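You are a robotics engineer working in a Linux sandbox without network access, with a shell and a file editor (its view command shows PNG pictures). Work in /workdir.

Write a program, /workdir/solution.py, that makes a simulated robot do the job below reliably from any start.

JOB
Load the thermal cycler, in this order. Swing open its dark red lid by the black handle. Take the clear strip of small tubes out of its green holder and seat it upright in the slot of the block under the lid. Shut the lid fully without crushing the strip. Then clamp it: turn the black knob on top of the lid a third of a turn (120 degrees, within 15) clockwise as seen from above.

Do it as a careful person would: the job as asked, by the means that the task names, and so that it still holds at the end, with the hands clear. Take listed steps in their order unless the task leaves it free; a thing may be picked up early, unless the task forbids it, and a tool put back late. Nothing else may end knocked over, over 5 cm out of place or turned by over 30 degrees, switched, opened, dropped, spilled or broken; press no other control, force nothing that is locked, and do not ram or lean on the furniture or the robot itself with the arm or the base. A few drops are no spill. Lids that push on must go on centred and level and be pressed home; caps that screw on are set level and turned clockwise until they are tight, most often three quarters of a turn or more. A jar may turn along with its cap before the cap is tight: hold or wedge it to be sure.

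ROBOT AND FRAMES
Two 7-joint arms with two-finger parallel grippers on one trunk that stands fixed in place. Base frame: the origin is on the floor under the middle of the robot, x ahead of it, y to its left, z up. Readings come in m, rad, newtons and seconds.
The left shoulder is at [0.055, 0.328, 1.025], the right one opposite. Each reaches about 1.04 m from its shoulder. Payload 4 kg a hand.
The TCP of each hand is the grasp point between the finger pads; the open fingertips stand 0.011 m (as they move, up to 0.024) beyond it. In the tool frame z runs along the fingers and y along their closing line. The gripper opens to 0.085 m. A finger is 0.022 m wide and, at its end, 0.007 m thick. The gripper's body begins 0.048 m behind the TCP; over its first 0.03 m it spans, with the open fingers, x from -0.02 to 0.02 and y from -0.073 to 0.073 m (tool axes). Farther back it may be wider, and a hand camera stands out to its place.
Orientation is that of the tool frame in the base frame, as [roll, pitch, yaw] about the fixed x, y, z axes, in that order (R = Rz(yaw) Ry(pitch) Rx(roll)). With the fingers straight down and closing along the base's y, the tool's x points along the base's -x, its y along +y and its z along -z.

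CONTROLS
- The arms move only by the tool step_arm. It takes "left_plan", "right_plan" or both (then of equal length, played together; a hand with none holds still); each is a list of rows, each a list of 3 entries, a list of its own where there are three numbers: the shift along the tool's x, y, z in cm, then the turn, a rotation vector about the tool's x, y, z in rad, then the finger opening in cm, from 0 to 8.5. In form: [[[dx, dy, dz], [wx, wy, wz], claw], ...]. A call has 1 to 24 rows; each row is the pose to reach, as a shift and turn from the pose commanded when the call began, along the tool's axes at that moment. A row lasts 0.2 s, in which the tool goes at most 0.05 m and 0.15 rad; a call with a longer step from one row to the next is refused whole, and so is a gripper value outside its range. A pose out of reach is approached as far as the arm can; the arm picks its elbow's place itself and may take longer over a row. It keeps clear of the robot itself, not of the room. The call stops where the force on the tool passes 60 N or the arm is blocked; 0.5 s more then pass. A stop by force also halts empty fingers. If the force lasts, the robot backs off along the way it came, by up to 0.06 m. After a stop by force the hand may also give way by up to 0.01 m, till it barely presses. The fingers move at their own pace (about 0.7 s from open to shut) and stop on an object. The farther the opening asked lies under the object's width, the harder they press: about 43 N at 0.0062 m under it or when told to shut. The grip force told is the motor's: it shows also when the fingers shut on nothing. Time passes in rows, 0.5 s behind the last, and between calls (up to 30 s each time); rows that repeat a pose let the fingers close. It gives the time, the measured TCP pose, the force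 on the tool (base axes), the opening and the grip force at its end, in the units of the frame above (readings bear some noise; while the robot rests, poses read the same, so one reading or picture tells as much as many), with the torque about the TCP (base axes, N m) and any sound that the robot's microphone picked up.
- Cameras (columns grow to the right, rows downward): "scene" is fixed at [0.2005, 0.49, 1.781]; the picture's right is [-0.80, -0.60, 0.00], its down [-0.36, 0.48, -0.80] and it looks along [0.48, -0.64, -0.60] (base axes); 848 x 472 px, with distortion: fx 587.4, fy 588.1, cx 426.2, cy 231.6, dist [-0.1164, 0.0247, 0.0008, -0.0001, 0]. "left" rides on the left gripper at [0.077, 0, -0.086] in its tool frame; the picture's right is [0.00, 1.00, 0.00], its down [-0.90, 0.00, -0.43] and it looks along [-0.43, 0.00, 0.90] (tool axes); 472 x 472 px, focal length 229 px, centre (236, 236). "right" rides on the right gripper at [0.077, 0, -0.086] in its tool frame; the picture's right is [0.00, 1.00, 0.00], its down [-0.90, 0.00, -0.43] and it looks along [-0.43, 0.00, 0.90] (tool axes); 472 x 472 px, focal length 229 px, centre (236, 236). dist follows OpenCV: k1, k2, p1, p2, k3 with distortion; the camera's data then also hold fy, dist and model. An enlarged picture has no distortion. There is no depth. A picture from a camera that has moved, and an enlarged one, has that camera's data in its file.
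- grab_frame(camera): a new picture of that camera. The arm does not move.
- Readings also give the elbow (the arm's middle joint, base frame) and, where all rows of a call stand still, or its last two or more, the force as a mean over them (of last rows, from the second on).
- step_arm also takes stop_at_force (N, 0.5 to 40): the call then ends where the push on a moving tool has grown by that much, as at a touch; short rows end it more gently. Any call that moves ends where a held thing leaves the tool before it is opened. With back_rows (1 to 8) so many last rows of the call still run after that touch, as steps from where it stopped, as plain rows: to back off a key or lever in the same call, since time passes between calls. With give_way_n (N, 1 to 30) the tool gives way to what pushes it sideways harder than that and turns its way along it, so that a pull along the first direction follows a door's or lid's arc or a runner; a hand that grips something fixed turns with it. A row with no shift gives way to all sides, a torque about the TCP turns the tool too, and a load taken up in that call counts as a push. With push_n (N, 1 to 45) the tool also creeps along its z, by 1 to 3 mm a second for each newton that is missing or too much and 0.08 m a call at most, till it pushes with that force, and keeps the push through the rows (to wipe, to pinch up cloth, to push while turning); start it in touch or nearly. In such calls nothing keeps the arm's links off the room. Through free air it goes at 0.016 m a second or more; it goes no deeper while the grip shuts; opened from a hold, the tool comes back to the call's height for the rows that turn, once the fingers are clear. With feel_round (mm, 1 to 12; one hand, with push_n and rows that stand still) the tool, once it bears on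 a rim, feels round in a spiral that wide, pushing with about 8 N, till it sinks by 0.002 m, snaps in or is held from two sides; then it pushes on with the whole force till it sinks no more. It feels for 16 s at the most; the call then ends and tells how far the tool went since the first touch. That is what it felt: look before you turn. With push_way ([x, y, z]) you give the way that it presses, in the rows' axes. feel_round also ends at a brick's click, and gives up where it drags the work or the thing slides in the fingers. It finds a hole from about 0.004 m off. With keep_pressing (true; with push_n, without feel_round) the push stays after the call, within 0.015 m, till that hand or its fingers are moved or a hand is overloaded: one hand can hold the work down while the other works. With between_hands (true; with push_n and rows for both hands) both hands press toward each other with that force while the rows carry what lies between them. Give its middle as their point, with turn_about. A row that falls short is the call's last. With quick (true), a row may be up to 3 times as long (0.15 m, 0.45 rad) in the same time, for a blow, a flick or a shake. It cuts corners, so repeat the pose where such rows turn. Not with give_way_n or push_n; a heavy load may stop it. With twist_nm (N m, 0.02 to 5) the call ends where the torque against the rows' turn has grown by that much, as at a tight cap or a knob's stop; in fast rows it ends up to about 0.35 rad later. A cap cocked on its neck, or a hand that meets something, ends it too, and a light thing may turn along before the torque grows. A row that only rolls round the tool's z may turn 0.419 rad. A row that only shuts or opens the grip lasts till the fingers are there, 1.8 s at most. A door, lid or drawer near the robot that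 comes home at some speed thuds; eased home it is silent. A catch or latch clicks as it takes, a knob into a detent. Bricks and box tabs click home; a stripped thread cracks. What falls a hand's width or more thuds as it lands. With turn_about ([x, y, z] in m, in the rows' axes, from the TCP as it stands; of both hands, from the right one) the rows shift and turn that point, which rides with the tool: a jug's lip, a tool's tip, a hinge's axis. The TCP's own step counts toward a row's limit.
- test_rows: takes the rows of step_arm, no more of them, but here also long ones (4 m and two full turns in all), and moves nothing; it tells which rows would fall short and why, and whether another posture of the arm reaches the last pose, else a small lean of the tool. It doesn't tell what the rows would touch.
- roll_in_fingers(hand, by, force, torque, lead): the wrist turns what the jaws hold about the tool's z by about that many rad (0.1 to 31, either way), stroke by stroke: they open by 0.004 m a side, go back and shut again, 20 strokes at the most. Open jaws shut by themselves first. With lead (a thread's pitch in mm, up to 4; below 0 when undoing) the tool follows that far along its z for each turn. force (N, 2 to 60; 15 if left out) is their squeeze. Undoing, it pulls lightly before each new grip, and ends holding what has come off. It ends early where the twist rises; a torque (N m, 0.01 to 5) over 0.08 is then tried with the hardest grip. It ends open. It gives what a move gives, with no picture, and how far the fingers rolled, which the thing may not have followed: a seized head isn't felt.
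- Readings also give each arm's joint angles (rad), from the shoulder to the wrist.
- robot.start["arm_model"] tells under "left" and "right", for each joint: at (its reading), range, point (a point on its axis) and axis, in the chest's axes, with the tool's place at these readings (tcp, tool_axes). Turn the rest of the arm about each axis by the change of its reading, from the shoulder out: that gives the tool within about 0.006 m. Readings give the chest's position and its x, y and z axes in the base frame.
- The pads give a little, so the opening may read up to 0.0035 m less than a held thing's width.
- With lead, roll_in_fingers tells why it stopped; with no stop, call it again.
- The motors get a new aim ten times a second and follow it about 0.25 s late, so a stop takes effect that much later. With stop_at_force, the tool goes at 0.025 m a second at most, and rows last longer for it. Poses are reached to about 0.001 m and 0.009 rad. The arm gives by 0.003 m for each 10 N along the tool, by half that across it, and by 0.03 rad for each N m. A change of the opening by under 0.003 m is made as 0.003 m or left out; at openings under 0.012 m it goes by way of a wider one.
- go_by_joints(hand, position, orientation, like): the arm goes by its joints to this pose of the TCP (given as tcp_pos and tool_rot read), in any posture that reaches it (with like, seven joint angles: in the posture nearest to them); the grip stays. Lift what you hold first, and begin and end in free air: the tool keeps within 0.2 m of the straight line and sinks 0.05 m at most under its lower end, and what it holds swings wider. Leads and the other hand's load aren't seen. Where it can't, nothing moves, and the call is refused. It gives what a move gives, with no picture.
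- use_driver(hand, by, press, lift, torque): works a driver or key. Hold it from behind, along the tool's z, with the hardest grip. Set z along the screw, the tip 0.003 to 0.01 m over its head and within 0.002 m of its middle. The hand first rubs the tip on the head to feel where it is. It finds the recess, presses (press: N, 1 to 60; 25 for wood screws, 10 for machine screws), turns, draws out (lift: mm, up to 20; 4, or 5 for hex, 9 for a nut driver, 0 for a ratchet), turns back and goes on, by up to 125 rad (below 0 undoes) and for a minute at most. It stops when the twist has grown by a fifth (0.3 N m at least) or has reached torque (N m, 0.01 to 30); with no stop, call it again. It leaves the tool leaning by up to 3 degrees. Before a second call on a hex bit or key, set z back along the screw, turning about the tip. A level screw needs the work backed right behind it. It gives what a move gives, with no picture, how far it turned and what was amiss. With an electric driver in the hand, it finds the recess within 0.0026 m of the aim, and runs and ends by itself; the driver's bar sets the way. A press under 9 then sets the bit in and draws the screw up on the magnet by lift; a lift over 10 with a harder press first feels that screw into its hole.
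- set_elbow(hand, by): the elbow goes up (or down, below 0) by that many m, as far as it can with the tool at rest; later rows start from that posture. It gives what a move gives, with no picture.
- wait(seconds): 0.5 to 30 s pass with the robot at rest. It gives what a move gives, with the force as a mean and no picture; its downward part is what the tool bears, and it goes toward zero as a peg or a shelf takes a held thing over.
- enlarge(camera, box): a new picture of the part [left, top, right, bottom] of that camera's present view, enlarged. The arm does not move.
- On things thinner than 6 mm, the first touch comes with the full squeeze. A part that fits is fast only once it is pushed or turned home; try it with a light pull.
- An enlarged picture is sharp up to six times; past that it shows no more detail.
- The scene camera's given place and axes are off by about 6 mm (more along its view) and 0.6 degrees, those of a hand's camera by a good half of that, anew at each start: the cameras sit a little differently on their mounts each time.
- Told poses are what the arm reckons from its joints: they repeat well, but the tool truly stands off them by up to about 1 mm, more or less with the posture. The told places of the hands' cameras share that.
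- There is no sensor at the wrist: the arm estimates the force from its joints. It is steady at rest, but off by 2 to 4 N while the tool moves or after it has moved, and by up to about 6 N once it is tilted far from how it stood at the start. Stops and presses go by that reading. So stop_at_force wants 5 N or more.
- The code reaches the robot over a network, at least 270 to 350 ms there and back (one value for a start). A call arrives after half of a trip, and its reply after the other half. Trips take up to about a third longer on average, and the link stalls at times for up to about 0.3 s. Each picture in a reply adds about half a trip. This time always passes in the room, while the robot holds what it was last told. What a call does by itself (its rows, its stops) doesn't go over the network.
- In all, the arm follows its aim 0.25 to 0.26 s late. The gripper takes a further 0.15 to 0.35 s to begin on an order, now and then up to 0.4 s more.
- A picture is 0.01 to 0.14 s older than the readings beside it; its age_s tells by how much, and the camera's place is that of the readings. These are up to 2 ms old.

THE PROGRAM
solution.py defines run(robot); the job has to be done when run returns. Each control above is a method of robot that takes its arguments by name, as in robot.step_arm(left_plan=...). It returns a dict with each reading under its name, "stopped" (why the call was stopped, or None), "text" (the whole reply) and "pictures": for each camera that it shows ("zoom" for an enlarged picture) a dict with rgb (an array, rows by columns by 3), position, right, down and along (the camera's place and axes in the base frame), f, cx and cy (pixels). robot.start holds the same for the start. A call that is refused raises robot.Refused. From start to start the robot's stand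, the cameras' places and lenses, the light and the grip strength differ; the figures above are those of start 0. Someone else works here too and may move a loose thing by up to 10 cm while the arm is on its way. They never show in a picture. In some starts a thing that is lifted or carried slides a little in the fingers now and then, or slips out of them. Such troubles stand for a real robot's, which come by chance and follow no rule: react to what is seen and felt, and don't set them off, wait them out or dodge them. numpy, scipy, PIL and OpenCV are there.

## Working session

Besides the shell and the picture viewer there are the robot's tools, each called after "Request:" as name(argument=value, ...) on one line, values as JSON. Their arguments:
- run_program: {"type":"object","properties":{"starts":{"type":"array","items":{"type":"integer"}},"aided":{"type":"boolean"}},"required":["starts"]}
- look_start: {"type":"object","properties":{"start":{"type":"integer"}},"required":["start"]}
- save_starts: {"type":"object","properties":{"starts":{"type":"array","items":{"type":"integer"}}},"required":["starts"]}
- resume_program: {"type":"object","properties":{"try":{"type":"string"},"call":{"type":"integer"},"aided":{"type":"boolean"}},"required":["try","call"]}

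Start 0 reads:
time_s: 0.0
left_tcp_pos: [0.3736, 0.3357, 1.1292]
left_tool_rot: [3.14, 0.0, 3.142]
left_wrist_force: [0.0, 0.0, 0.0]
left_torque: [0.0, 0.0, 0.0]
left_gripper_width: 0.0851
left_gripper_force: 0.0
left_joint angles: [-1.911, -0.377, -1.339, 1.569, -0.365, 1.656, -2.587]
left_elbow: [0.1038, 0.1747, 1.414]
right_tcp_pos: [0.374, -0.3356, 1.1295]
right_tool_rot: [-3.14, 0.002, -3.142]
right_wrist_force: [0.0, 0.0, 0.0]
right_torque: [0.0, 0.0, 0.0]
right_gripper_width: 0.0851
right_gripper_force: 0.1
right_joint angles: [-1.915, -0.384, -1.332, 1.567, -0.375, 1.66, -2.576]
right_elbow: [0.1058, -0.172, 1.4121]
chest position: [0.0002, 0.0, 1.0249]
chest axes: [[1.0, 0.0, 0.0], [0.0, 1.0, 0.0], [0.0, 0.0, 1.0]]
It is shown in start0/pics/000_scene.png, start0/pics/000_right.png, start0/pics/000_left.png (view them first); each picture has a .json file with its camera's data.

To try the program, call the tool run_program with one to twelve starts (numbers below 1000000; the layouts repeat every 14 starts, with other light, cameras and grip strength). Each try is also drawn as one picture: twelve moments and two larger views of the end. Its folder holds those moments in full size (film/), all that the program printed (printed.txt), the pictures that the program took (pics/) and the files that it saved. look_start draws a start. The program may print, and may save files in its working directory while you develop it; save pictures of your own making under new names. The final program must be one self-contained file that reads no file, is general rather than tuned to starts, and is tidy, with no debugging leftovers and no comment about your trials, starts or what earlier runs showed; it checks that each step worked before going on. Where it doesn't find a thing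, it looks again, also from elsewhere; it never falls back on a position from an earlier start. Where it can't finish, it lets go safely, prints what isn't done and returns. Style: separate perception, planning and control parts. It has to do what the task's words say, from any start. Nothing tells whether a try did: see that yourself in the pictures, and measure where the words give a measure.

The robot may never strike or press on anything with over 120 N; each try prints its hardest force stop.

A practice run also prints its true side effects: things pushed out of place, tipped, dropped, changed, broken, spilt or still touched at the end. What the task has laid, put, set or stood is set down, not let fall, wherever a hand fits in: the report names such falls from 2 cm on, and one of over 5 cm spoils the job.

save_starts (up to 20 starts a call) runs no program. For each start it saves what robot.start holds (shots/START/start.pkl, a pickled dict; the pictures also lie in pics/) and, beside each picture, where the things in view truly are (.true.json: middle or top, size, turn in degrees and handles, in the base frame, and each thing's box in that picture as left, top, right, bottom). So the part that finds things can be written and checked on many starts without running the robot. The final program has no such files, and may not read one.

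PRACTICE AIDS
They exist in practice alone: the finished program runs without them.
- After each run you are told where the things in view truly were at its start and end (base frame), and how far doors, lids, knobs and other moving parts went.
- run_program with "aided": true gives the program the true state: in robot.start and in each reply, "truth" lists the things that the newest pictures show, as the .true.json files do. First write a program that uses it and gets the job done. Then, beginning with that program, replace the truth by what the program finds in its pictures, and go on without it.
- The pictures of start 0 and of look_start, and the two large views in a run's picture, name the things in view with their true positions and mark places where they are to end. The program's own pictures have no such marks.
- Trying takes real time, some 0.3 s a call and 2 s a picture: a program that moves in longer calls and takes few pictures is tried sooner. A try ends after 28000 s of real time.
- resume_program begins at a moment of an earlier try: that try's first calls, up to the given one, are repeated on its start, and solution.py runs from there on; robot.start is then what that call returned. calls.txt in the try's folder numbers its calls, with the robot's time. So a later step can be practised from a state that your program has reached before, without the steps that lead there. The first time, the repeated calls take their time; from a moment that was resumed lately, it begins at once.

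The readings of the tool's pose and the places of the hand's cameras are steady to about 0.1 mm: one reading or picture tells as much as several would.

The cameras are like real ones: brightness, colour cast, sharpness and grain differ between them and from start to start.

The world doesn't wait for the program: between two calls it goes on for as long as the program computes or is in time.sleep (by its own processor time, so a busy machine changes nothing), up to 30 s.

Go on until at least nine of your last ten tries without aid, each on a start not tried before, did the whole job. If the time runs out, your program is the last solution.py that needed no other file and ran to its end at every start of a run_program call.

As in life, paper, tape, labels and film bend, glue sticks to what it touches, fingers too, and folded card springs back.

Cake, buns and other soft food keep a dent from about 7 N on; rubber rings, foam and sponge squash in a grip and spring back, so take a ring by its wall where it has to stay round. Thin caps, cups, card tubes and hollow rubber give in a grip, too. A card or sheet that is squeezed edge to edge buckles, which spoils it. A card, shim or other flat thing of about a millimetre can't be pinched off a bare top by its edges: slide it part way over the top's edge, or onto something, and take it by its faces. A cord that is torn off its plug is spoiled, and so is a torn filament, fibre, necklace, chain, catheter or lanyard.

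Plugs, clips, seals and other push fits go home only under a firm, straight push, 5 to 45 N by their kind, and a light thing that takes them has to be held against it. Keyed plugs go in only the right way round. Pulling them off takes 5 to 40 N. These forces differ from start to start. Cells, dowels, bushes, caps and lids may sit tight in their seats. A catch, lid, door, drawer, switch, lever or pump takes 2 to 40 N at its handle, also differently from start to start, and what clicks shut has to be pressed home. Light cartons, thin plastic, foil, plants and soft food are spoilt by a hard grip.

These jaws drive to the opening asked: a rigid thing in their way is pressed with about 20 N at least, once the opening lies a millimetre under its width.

```bash
cd /workdir; ls -laR . | head -50; cat start0/pics/*.json; nproc; python3 -c "import cv2, numpy, scipy; print(cv2.__version__, numpy.__version__, scipy.__version__)"
```

```text
.:
total 16
drwxr-xr-x  4 agent agent 4096 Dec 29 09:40 .
drwxr-xr-x 22 root  root  4096 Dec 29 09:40 ..
drwxr-xr-x  2 agent agent 4096 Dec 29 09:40 pics
drwxr-xr-x  3 agent agent 4096 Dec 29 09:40 start0

./pics:
total 8
drwxr-xr-x 2 agent agent 4096 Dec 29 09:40 .
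drwxr-xr-x 4 agent agent 4096 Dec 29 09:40 ..

./start0:
total 12
drwxr-xr-x 3 agent agent 4096 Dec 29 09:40 .
drwxr-xr-x 4 agent agent 4096 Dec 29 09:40 ..
drwxr-xr-x 2 agent agent 4096 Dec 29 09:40 pics

./start0/pics:
total 1108
drwxr-xr-x 2 agent agent   4096 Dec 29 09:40 .
drwxr-xr-x 3 agent agent   4096 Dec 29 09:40 ..
-rw-r--r-- 1 agent agent    195 Jan  1  1970 000_left.json
-rw-r--r-- 1 agent agent 255752 Jan  1  1970 000_left.png
-rw-r--r-- 1 agent agent    196 Jan  1  1970 000_right.json
-rw-r--r-- 1 agent agent 335587 Jan  1  1970 000_right.png
-rw-r--r-- 1 agent agent    275 Jan  1  1970 000_scene.json
-rw-r--r-- 1 agent agent 516714 Jan  1  1970 000_scene.png
{"position": [0.2973, 0.3358, 1.2163], "right": [0.0018, 1.0, 0.0015], "down": [0.9022, -0.0022, 0.4313], "along": [0.4313, 0.0006, -0.9022], "f": 229.1, "cx": 236.0, "cy": 236.0, "age_s": 0.052}{"position": [0.2977, -0.335, 1.2149], "right": [0.0011, 1.0, -0.0017], "down": [0.9013, -0.0002, 0.4332], "along": [0.4332, -0.002, -0.9013], "f": 229.1, "cx": 236.0, "cy": 236.0, "age_s": 0.039}{"position": [0.2005, 0.49, 1.781], "right": [-0.7987, -0.6018, 0.0], "down": [-0.3585, 0.4757, -0.8032], "along": [0.4834, -0.6415, -0.5957], "f": 587.4, "cx": 426.2, "cy": 231.6, "fy": 588.1, "dist": [-0.1164, 0.0247, 0.0008, -0.0001, 0], "model": "radial", "age_s": 0.111}2
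4.12.0 2.3.5 1.16.1
```

View /workdir/start0/pics/000_scene.png

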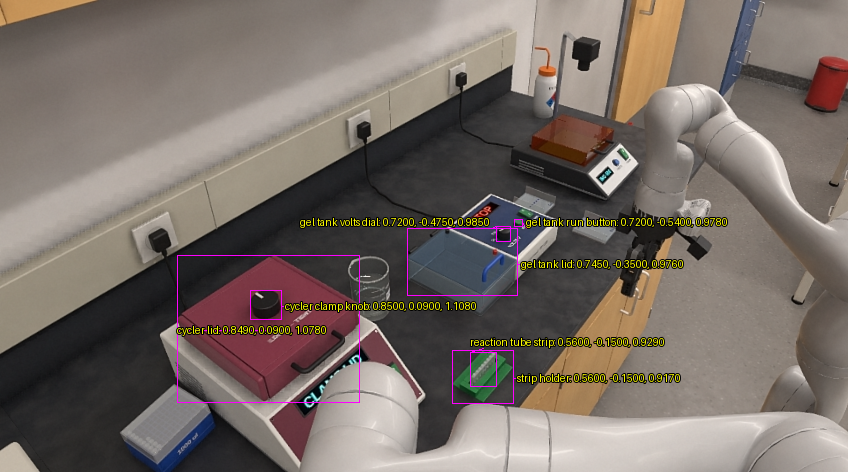

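View /workdir/start0/pics/000_right.png

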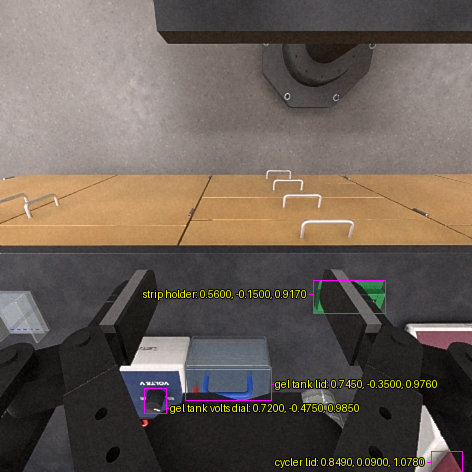

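View /workdir/start0/pics/000_left.png

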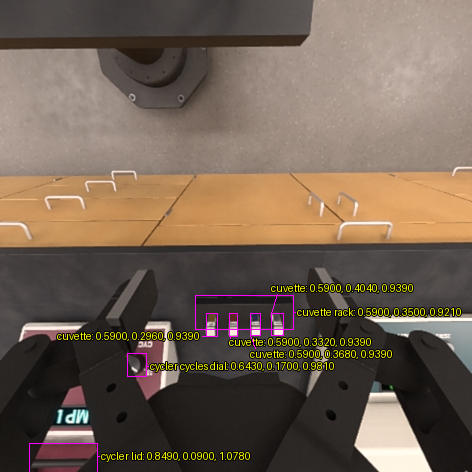

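Request:
save_starts(starts=[0,1,2,3,4,5,6,7,8,9,10,11,12,13])

```text
shots/0: start.pkl, pics/000_scene.true.json, pics/000_right.true.json, pics/000_left.true.json
shots/1: start.pkl, pics/000_scene.true.json, pics/000_right.true.json, pics/000_left.true.json
shots/2: start.pkl, pics/000_scene.true.json, pics/000_right.true.json, pics/000_left.true.json
shots/3: start.pkl, pics/000_scene.true.json, pics/000_right.true.json, pics/000_left.true.json
shots/4: start.pkl, pics/000_scene.true.json, pics/000_right.true.json, pics/000_left.true.json
shots/5: start.pkl, pics/000_scene.true.json, pics/000_right.true.json, pics/000_left.true.json
shots/6: start.pkl, pics/000_scene.true.json, pics/000_right.true.json, pics/000_left.true.json
shots/7: start.pkl, pics/000_scene.true.json, pics/000_right.true.json, pics/000_left.true.json
shots/8: start.pkl, pics/000_scene.true.json, pics/000_right.true.json, pics/000_left.true.json
shots/9: start.pkl, pics/000_scene.true.json, pics/000_right.true.json, pics/000_left.true.json
shots/10: start.pkl, pics/000_scene.true.json, pics/000_right.true.json, pics/000_left.true.json
shots/11: start.pkl, pics/000_scene.true.json, pics/000_right.true.json, pics/000_left.true.json
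shots/12: start.pkl, pics/000_scene.true.json, pics/000_right.true.json, pics/000_left.true.json
shots/13: start.pkl, pics/000_scene.true.json, pics/000_right.true.json, pics/000_left.true.json
```

```bash
cd /workdir; ls shots/0 shots/0/pics; cat shots/0/pics/000_scene.true.json; python3 -c "
import pickle
s=pickle.load(open('shots/0/start.pkl','rb'))
for k,v in s.items():
    if k=='pictures':
        for c,p in v.items(): print(c,{a:(b.shape if a=='rgb' else b) for a,b in p.items()})
    else: print(k,v)
"
```

```text
shots/0:
pics
start.pkl

shots/0/pics:
000_left.json
000_left.png
000_left.true.json
000_right.json
000_right.png
000_right.true.json
000_scene.json
000_scene.png
000_scene.true.json
{"time_s": 0.0, "things": [{"name": "cycler lid", "centre": [0.849, 0.09, 1.078], "handles": [[0.712, 0.09, 1.075]], "moves": "turns", "axis": [0.0, 1.0, 0.0], "pivot": [0.966, 0.09, 1.046], "now": -0.0, "shut_open": [0.0, 95.0], "box": [177, 255, 359, 402]}, {"name": "reaction tube strip", "centre": [0.56, -0.15, 0.929], "size": [0.076, 0.007, 0.03], "yaw": -90.0, "tilt": 0, "foot_top_z": [0.914, 0.944], "box": [470, 352, 496, 386]}, {"name": "cycler clamp knob", "centre": [0.85, 0.09, 1.108], "handles": [[0.85, 0.09, 1.11]], "moves": "turns", "axis": [0.0, 0.0, -1.0], "pivot": [0.85, 0.09, 1.1], "now": 0.0, "shut_open": [0.0, 120.0], "box": [250, 290, 281, 319]}, {"name": "cuvette", "centre": [0.59, 0.332, 0.939], "size": [0.013, 0.013, 0.051], "yaw": -90.0, "tilt": 0, "foot_top_z": [0.914, 0.965]}, {"name": "cuvette", "centre": [0.59, 0.368, 0.939], "size": [0.013, 0.013, 0.051], "yaw": -90.0, "tilt": 0, "foot_top_z": [0.914, 0.965]}, {"name": "cuvette", "centre": [0.59, 0.296, 0.939], "size": [0.013, 0.013, 0.051], "yaw": -90.0, "tilt": 0, "foot_top_z": [0.914, 0.965]},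 {"name": "cuvette", "centre": [0.59, 0.404, 0.939], "size": [0.013, 0.013, 0.051], "yaw": -90.0, "tilt": 0, "foot_top_z": [0.914, 0.965]}, {"name": "cuvette rack", "centre": [0.59, 0.35, 0.921], "size": [0.164, 0.056, 0.022], "yaw": -90.0, "tilt": 0, "foot_top_z": [0.91, 0.932]}, {"name": "strip holder", "centre": [0.56, -0.15, 0.917], "size": [0.104, 0.07, 0.015], "yaw": -90.0, "tilt": 0, "foot_top_z": [0.91, 0.925], "box": [452, 350, 513, 403]}, {"name": "cycler cycles dial", "centre": [0.643, 0.17, 0.981], "handles": [[0.64, 0.17, 0.983]], "moves": "turns", "axis": [0.71, 0.0, -0.71], "pivot": [0.651, 0.17, 0.973], "now": 0.0, "shut_open": [0.0, 120.0]}, {"name": "gel tank volts dial", "centre": [0.72, -0.475, 0.985], "handles": [[0.72, -0.475, 0.988]], "moves": "turns", "axis": [0.0, 0.0, -1.0], "pivot": [0.72, -0.475, 0.973], "now": 0.0, "shut_open": [0.0, 120.0], "box": [496, 226, 510, 241]}, {"name": "gel tank lid", "centre": [0.745, -0.35, 0.976], "handles": [[0.67, -0.35, 1.005]], "moves": "turns", "axis": [0.0, 1.0, 0.0], "pivot": [0.856, -0.35, 0.973], "now": -0.0, "shut_open": [0.0, 105.0], "box": [407, 228, 517, 295]}, {"name": "gel tank run button", "centre": [0.72, -0.54, 0.978], "handles": [[0.72, -0.54, 0.982]], "moves": "slides", "axis": [0.0, 0.0, -1.0], "now": -0.0, "shut_open": [0.0, 0.004], "box": [514, 219, 522, 226]}]}stopped None
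text time_s: 0.0
left_tcp_pos: [0.3736, 0.3357, 1.1292]
left_tool_rot: [3.14, 0.0, 3.142]
left_wrist_force: [0.0, 0.0, 0.0]
left_torque: [0.0, 0.0, 0.0]
left_gripper_width: 0.0851
left_gripper_force: 0.0
left_joint angles: [-1.911, -0.377, -1.339, 1.569, -0.365, 1.656, -2.587]
left_elbow: [0.1038, 0.1747, 1.414]
right_tcp_pos: [0.374, -0.3356, 1.1295]
right_tool_rot: [-3.14, 0.002, -3.142]
right_wrist_force: [0.0, 0.0, 0.0]
right_torque: [0.0, 0.0, 0.0]
right_gripper_width: 0.0851
right_gripper_force: 0.1
right_joint angles: [-1.915, -0.384, -1.332, 1.567, -0.375, 1.66, -2.576]
right_elbow: [0.1058, -0.172, 1.4121]
chest position: [0.0002, 0.0, 1.0249]
chest axes: [[1.0, 0.0, 0.0], [0.0, 1.0, 0.0], [0.0, 0.0, 1.0]]
time_s 0.0
left_tcp_pos [0.3736, 0.3357, 1.1292]
left_tool_rot [3.14, 0.0, 3.142]
left_wrist_force [0.0, 0.0, 0.0]
left_torque [0.0, 0.0, 0.0]
left_gripper_width 0.0851
left_gripper_force 0.0
left_joint angles [-1.911, -0.377, -1.339, 1.569, -0.365, 1.656, -2.587]
left_elbow [0.1038, 0.1747, 1.414]
right_tcp_pos [0.374, -0.3356, 1.1295]
right_tool_rot [-3.14, 0.002, -3.142]
right_wrist_force [0.0, 0.0, 0.0]
right_torque [0.0, 0.0, 0.0]
right_gripper_width 0.0851
right_gripper_force 0.1
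right_joint angles [-1.915, -0.384, -1.332, 1.567, -0.375, 1.66, -2.576]
right_elbow [0.1058, -0.172, 1.4121]
chest position [0.0002, 0.0, 1.0249]
chest axes [[1.0, 0.0, 0.0], [0.0, 1.0, 0.0], [0.0, 0.0, 1.0]]
scene {'position': array([0.2005, 0.49  , 1.781 ]), 'right': array([-0.7987, -0.6018,  0.    ]), 'down': array([-0.3585,  0.4757, -0.8032]), 'along': array([ 0.4834, -0.6415, -0.5957]), 'f': 587.4, 'cx': 426.2, 'cy': 231.6, 'fy': 588.1, 'dist': array([-1.164e-01,  2.470e-02,  8.000e-04, -1.000e-04,  0.000e+00]), 'model': 'radial', 'age_s': 0.111, 'rgb': (472, 848, 3)}
right {'position': array([ 0.2977, -0.335 ,  1.2149]), 'right': array([ 0.0011,  1.    , -0.0017]), 'down': array([ 9.013e-01, -2.000e-04,  4.332e-01]), 'along': array([ 0.4332, -0.002 , -0.9013]), 'f': 229.1, 'cx': 236.0, 'cy': 236.0, 'age_s': 0.039, 'rgb': (472, 472, 3)}
left {'position': array([0.2973, 0.3358, 1.2163]), 'right': array([0.0018, 1.    , 0.0015]), 'down': array([ 0.9022, -0.0022,  0.4313]), 'along': array([ 4.313e-01,  6.000e-04, -9.022e-01]), 'f': 229.1, 'cx': 236.0, 'cy': 236.0, 'age_s': 0.052, 'rgb': (472, 472, 3)}
arm_model {'left': {'at': [-1.91026, -0.37629, -1.33937, 1.56888, -0.3653, 1.65579, -2.58658], 'range': [[-3.05433, 3.05433], [-2.19911, 2.19911], [-3.05433, 3.05433], [0.03491, 2.53073], [-3.05433, 3.05433], [-2.04204, 2.04204], [-3.05433, 3.05433]], 'point': [[0.06, 0.33, -0.1284], [0.0549, 0.3282, 0.0], [0.0747, 0.2532, 0.1957], [0.1037, 0.1753, 0.389], [0.2836, 0.2797, 0.4047], [0.3734, 0.3351, 0.4138], [0.3735, 0.3354, 0.2464]], 'axis': [[0.0, 0.0, -1.0], [-0.9429, -0.333, 0.0], [0.1224, -0.3465, 0.93], [-0.5177, 0.7772, 0.3577], [0.847, 0.5246, 0.0861], [-0.5266, 0.8501, 0.0019], [0.0, 0.0022, -1.0]], 'slides': [False, False, False, False, False, False, False], 'tcp':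 [0.3735, 0.3357, 0.1043], 'tool_axes': [[-1.0, 0.0004, 0.0], [0.0004, 1.0, 0.0022], [0.0, 0.0022, -1.0]]}, 'right': {'at': [-1.91515, -0.38467, -1.33116, 1.56783, -0.37507, 1.66051, -2.57541], 'range': [[-3.05433, 3.05433], [-2.19911, 2.19911], [-3.05433, 3.05433], [0.03491, 2.53073], [-3.05433, 3.05433], [-2.04204, 2.04204], [-3.05433, 3.05433]], 'point': [[0.06, -0.33, -0.1284], [0.0549, -0.3282, 0.0], [0.0756, -0.2517, 0.195], [0.1056, -0.1725, 0.3877], [0.2842, -0.2789, 0.4045], [0.3733, -0.3353, 0.4142], [0.3737, -0.3354, 0.2468]], 'axis': [[0.0, 0.0, 1.0], [0.9413, -0.3376, 0.0], [-0.1267, -0.3533, -0.9269], [0.5274, 0.7674, -0.3646], [-0.8405, 0.534, -0.0919], [0.5363, 0.844, 0.0002], [-0.0021, 0.0011, 1.0]], 'slides': [False, False, False, False, False, False, False], 'tcp': [0.374, -0.3355, 0.1047], 'tool_axes': [[-1.0, -0.0002, -0.0021], [-0.0002, 1.0, -0.0011], [0.0021, -0.0011, -1.0]]}}
```

```bash
cd /workdir; mkdir -p my; python3 -c "
import pickle, numpy as np, cv2, json
ims=[]
for i in range(14):
    s=pickle.load(open(f'shots/{i}/start.pkl','rb'))
    im=s['pictures']['scene']['rgb'][:,:,::-1].copy()
    cv2.putText(im,str(i),(10,30),0,1,(0,255,255),2)
    ims.append(im)
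    p=s['pictures']['scene']
    print(i,p['position'],p['along'],s['left_tcp_pos'],s['right_tcp_pos'])
ims.append(ims[0]*0);ims.append(ims[0]*0)
for k in range(0,16,4):
    cv2.imwrite(f'my/sc{k//4}.png',np.vstack([np.hstack(ims[k:k+2]),np.hstack(ims[k+2:k+4])]))
"
```

```text
0 [0.2005 0.49   1.781 ] [ 0.4834 -0.6415 -0.5957] [0.3736, 0.3357, 1.1292] [0.374, -0.3356, 1.1295]
1 [ 0.691  -0.7116  1.73  ] [-0.0931  0.7934 -0.6016] [0.3735, 0.3355, 1.1291] [0.3738, -0.3351, 1.1295]
2 [-0.0708  0.5894  2.0164] [ 0.5288 -0.485  -0.6965] [0.3736, 0.3354, 1.1295] [0.3741, -0.335, 1.1293]
3 [0.759  0.7178 1.6438] [-0.2084 -0.8243 -0.5264] [0.3738, 0.3352, 1.1295] [0.3737, -0.3352, 1.1294]
4 [ 0.2647 -0.4192  1.8822] [ 0.4373  0.503  -0.7455] [0.3735, 0.3356, 1.1292] [0.3736, -0.3349, 1.1293]
5 [ 0.6948 -0.9726  1.9658] [-0.0611  0.7875 -0.6133] [0.3738, 0.335, 1.1296] [0.374, -0.335, 1.1294]
6 [0.2177 0.5241 1.7623] [ 0.4609 -0.6758 -0.5752] [0.3739, 0.3351, 1.1294] [0.3739, -0.3354, 1.1295]
7 [-0.0769 -0.9653  2.306 ] [ 0.3857  0.6145 -0.6882] [0.3742, 0.3356, 1.1294] [0.3736, -0.3351, 1.1294]
8 [ 0.4489 -0.6549  1.7657] [ 0.2095  0.7152 -0.6668] [0.3737, 0.3354, 1.1296] [0.3732, -0.3351, 1.1292]
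9 [0.2392 0.3412 1.9013] [ 0.4677 -0.4876 -0.7372] [0.3736, 0.3354, 1.1294] [0.3737, -0.3351, 1.1293]
10 [ 0.7138 -0.6434  1.8096] [-0.1069  0.7127 -0.6933] [0.3743, 0.3355, 1.1297] [0.3738, -0.3353, 1.1295]
11 [0.2585 0.9616 1.8742] [ 0.4079 -0.7538 -0.5152] [0.3737, 0.3352, 1.1289] [0.3733, -0.3353, 1.1289]
12 [ 0.6064 -0.7026  1.7424] [ 0.0048  0.7856 -0.6187] [0.374, 0.335, 1.1294] [0.3737, -0.3353, 1.1294]
13 [ 0.6675 -0.6693  1.7847] [-0.063   0.7487 -0.66  ] [0.3737, 0.3353, 1.1295] [0.3736, -0.3347, 1.1292]
```

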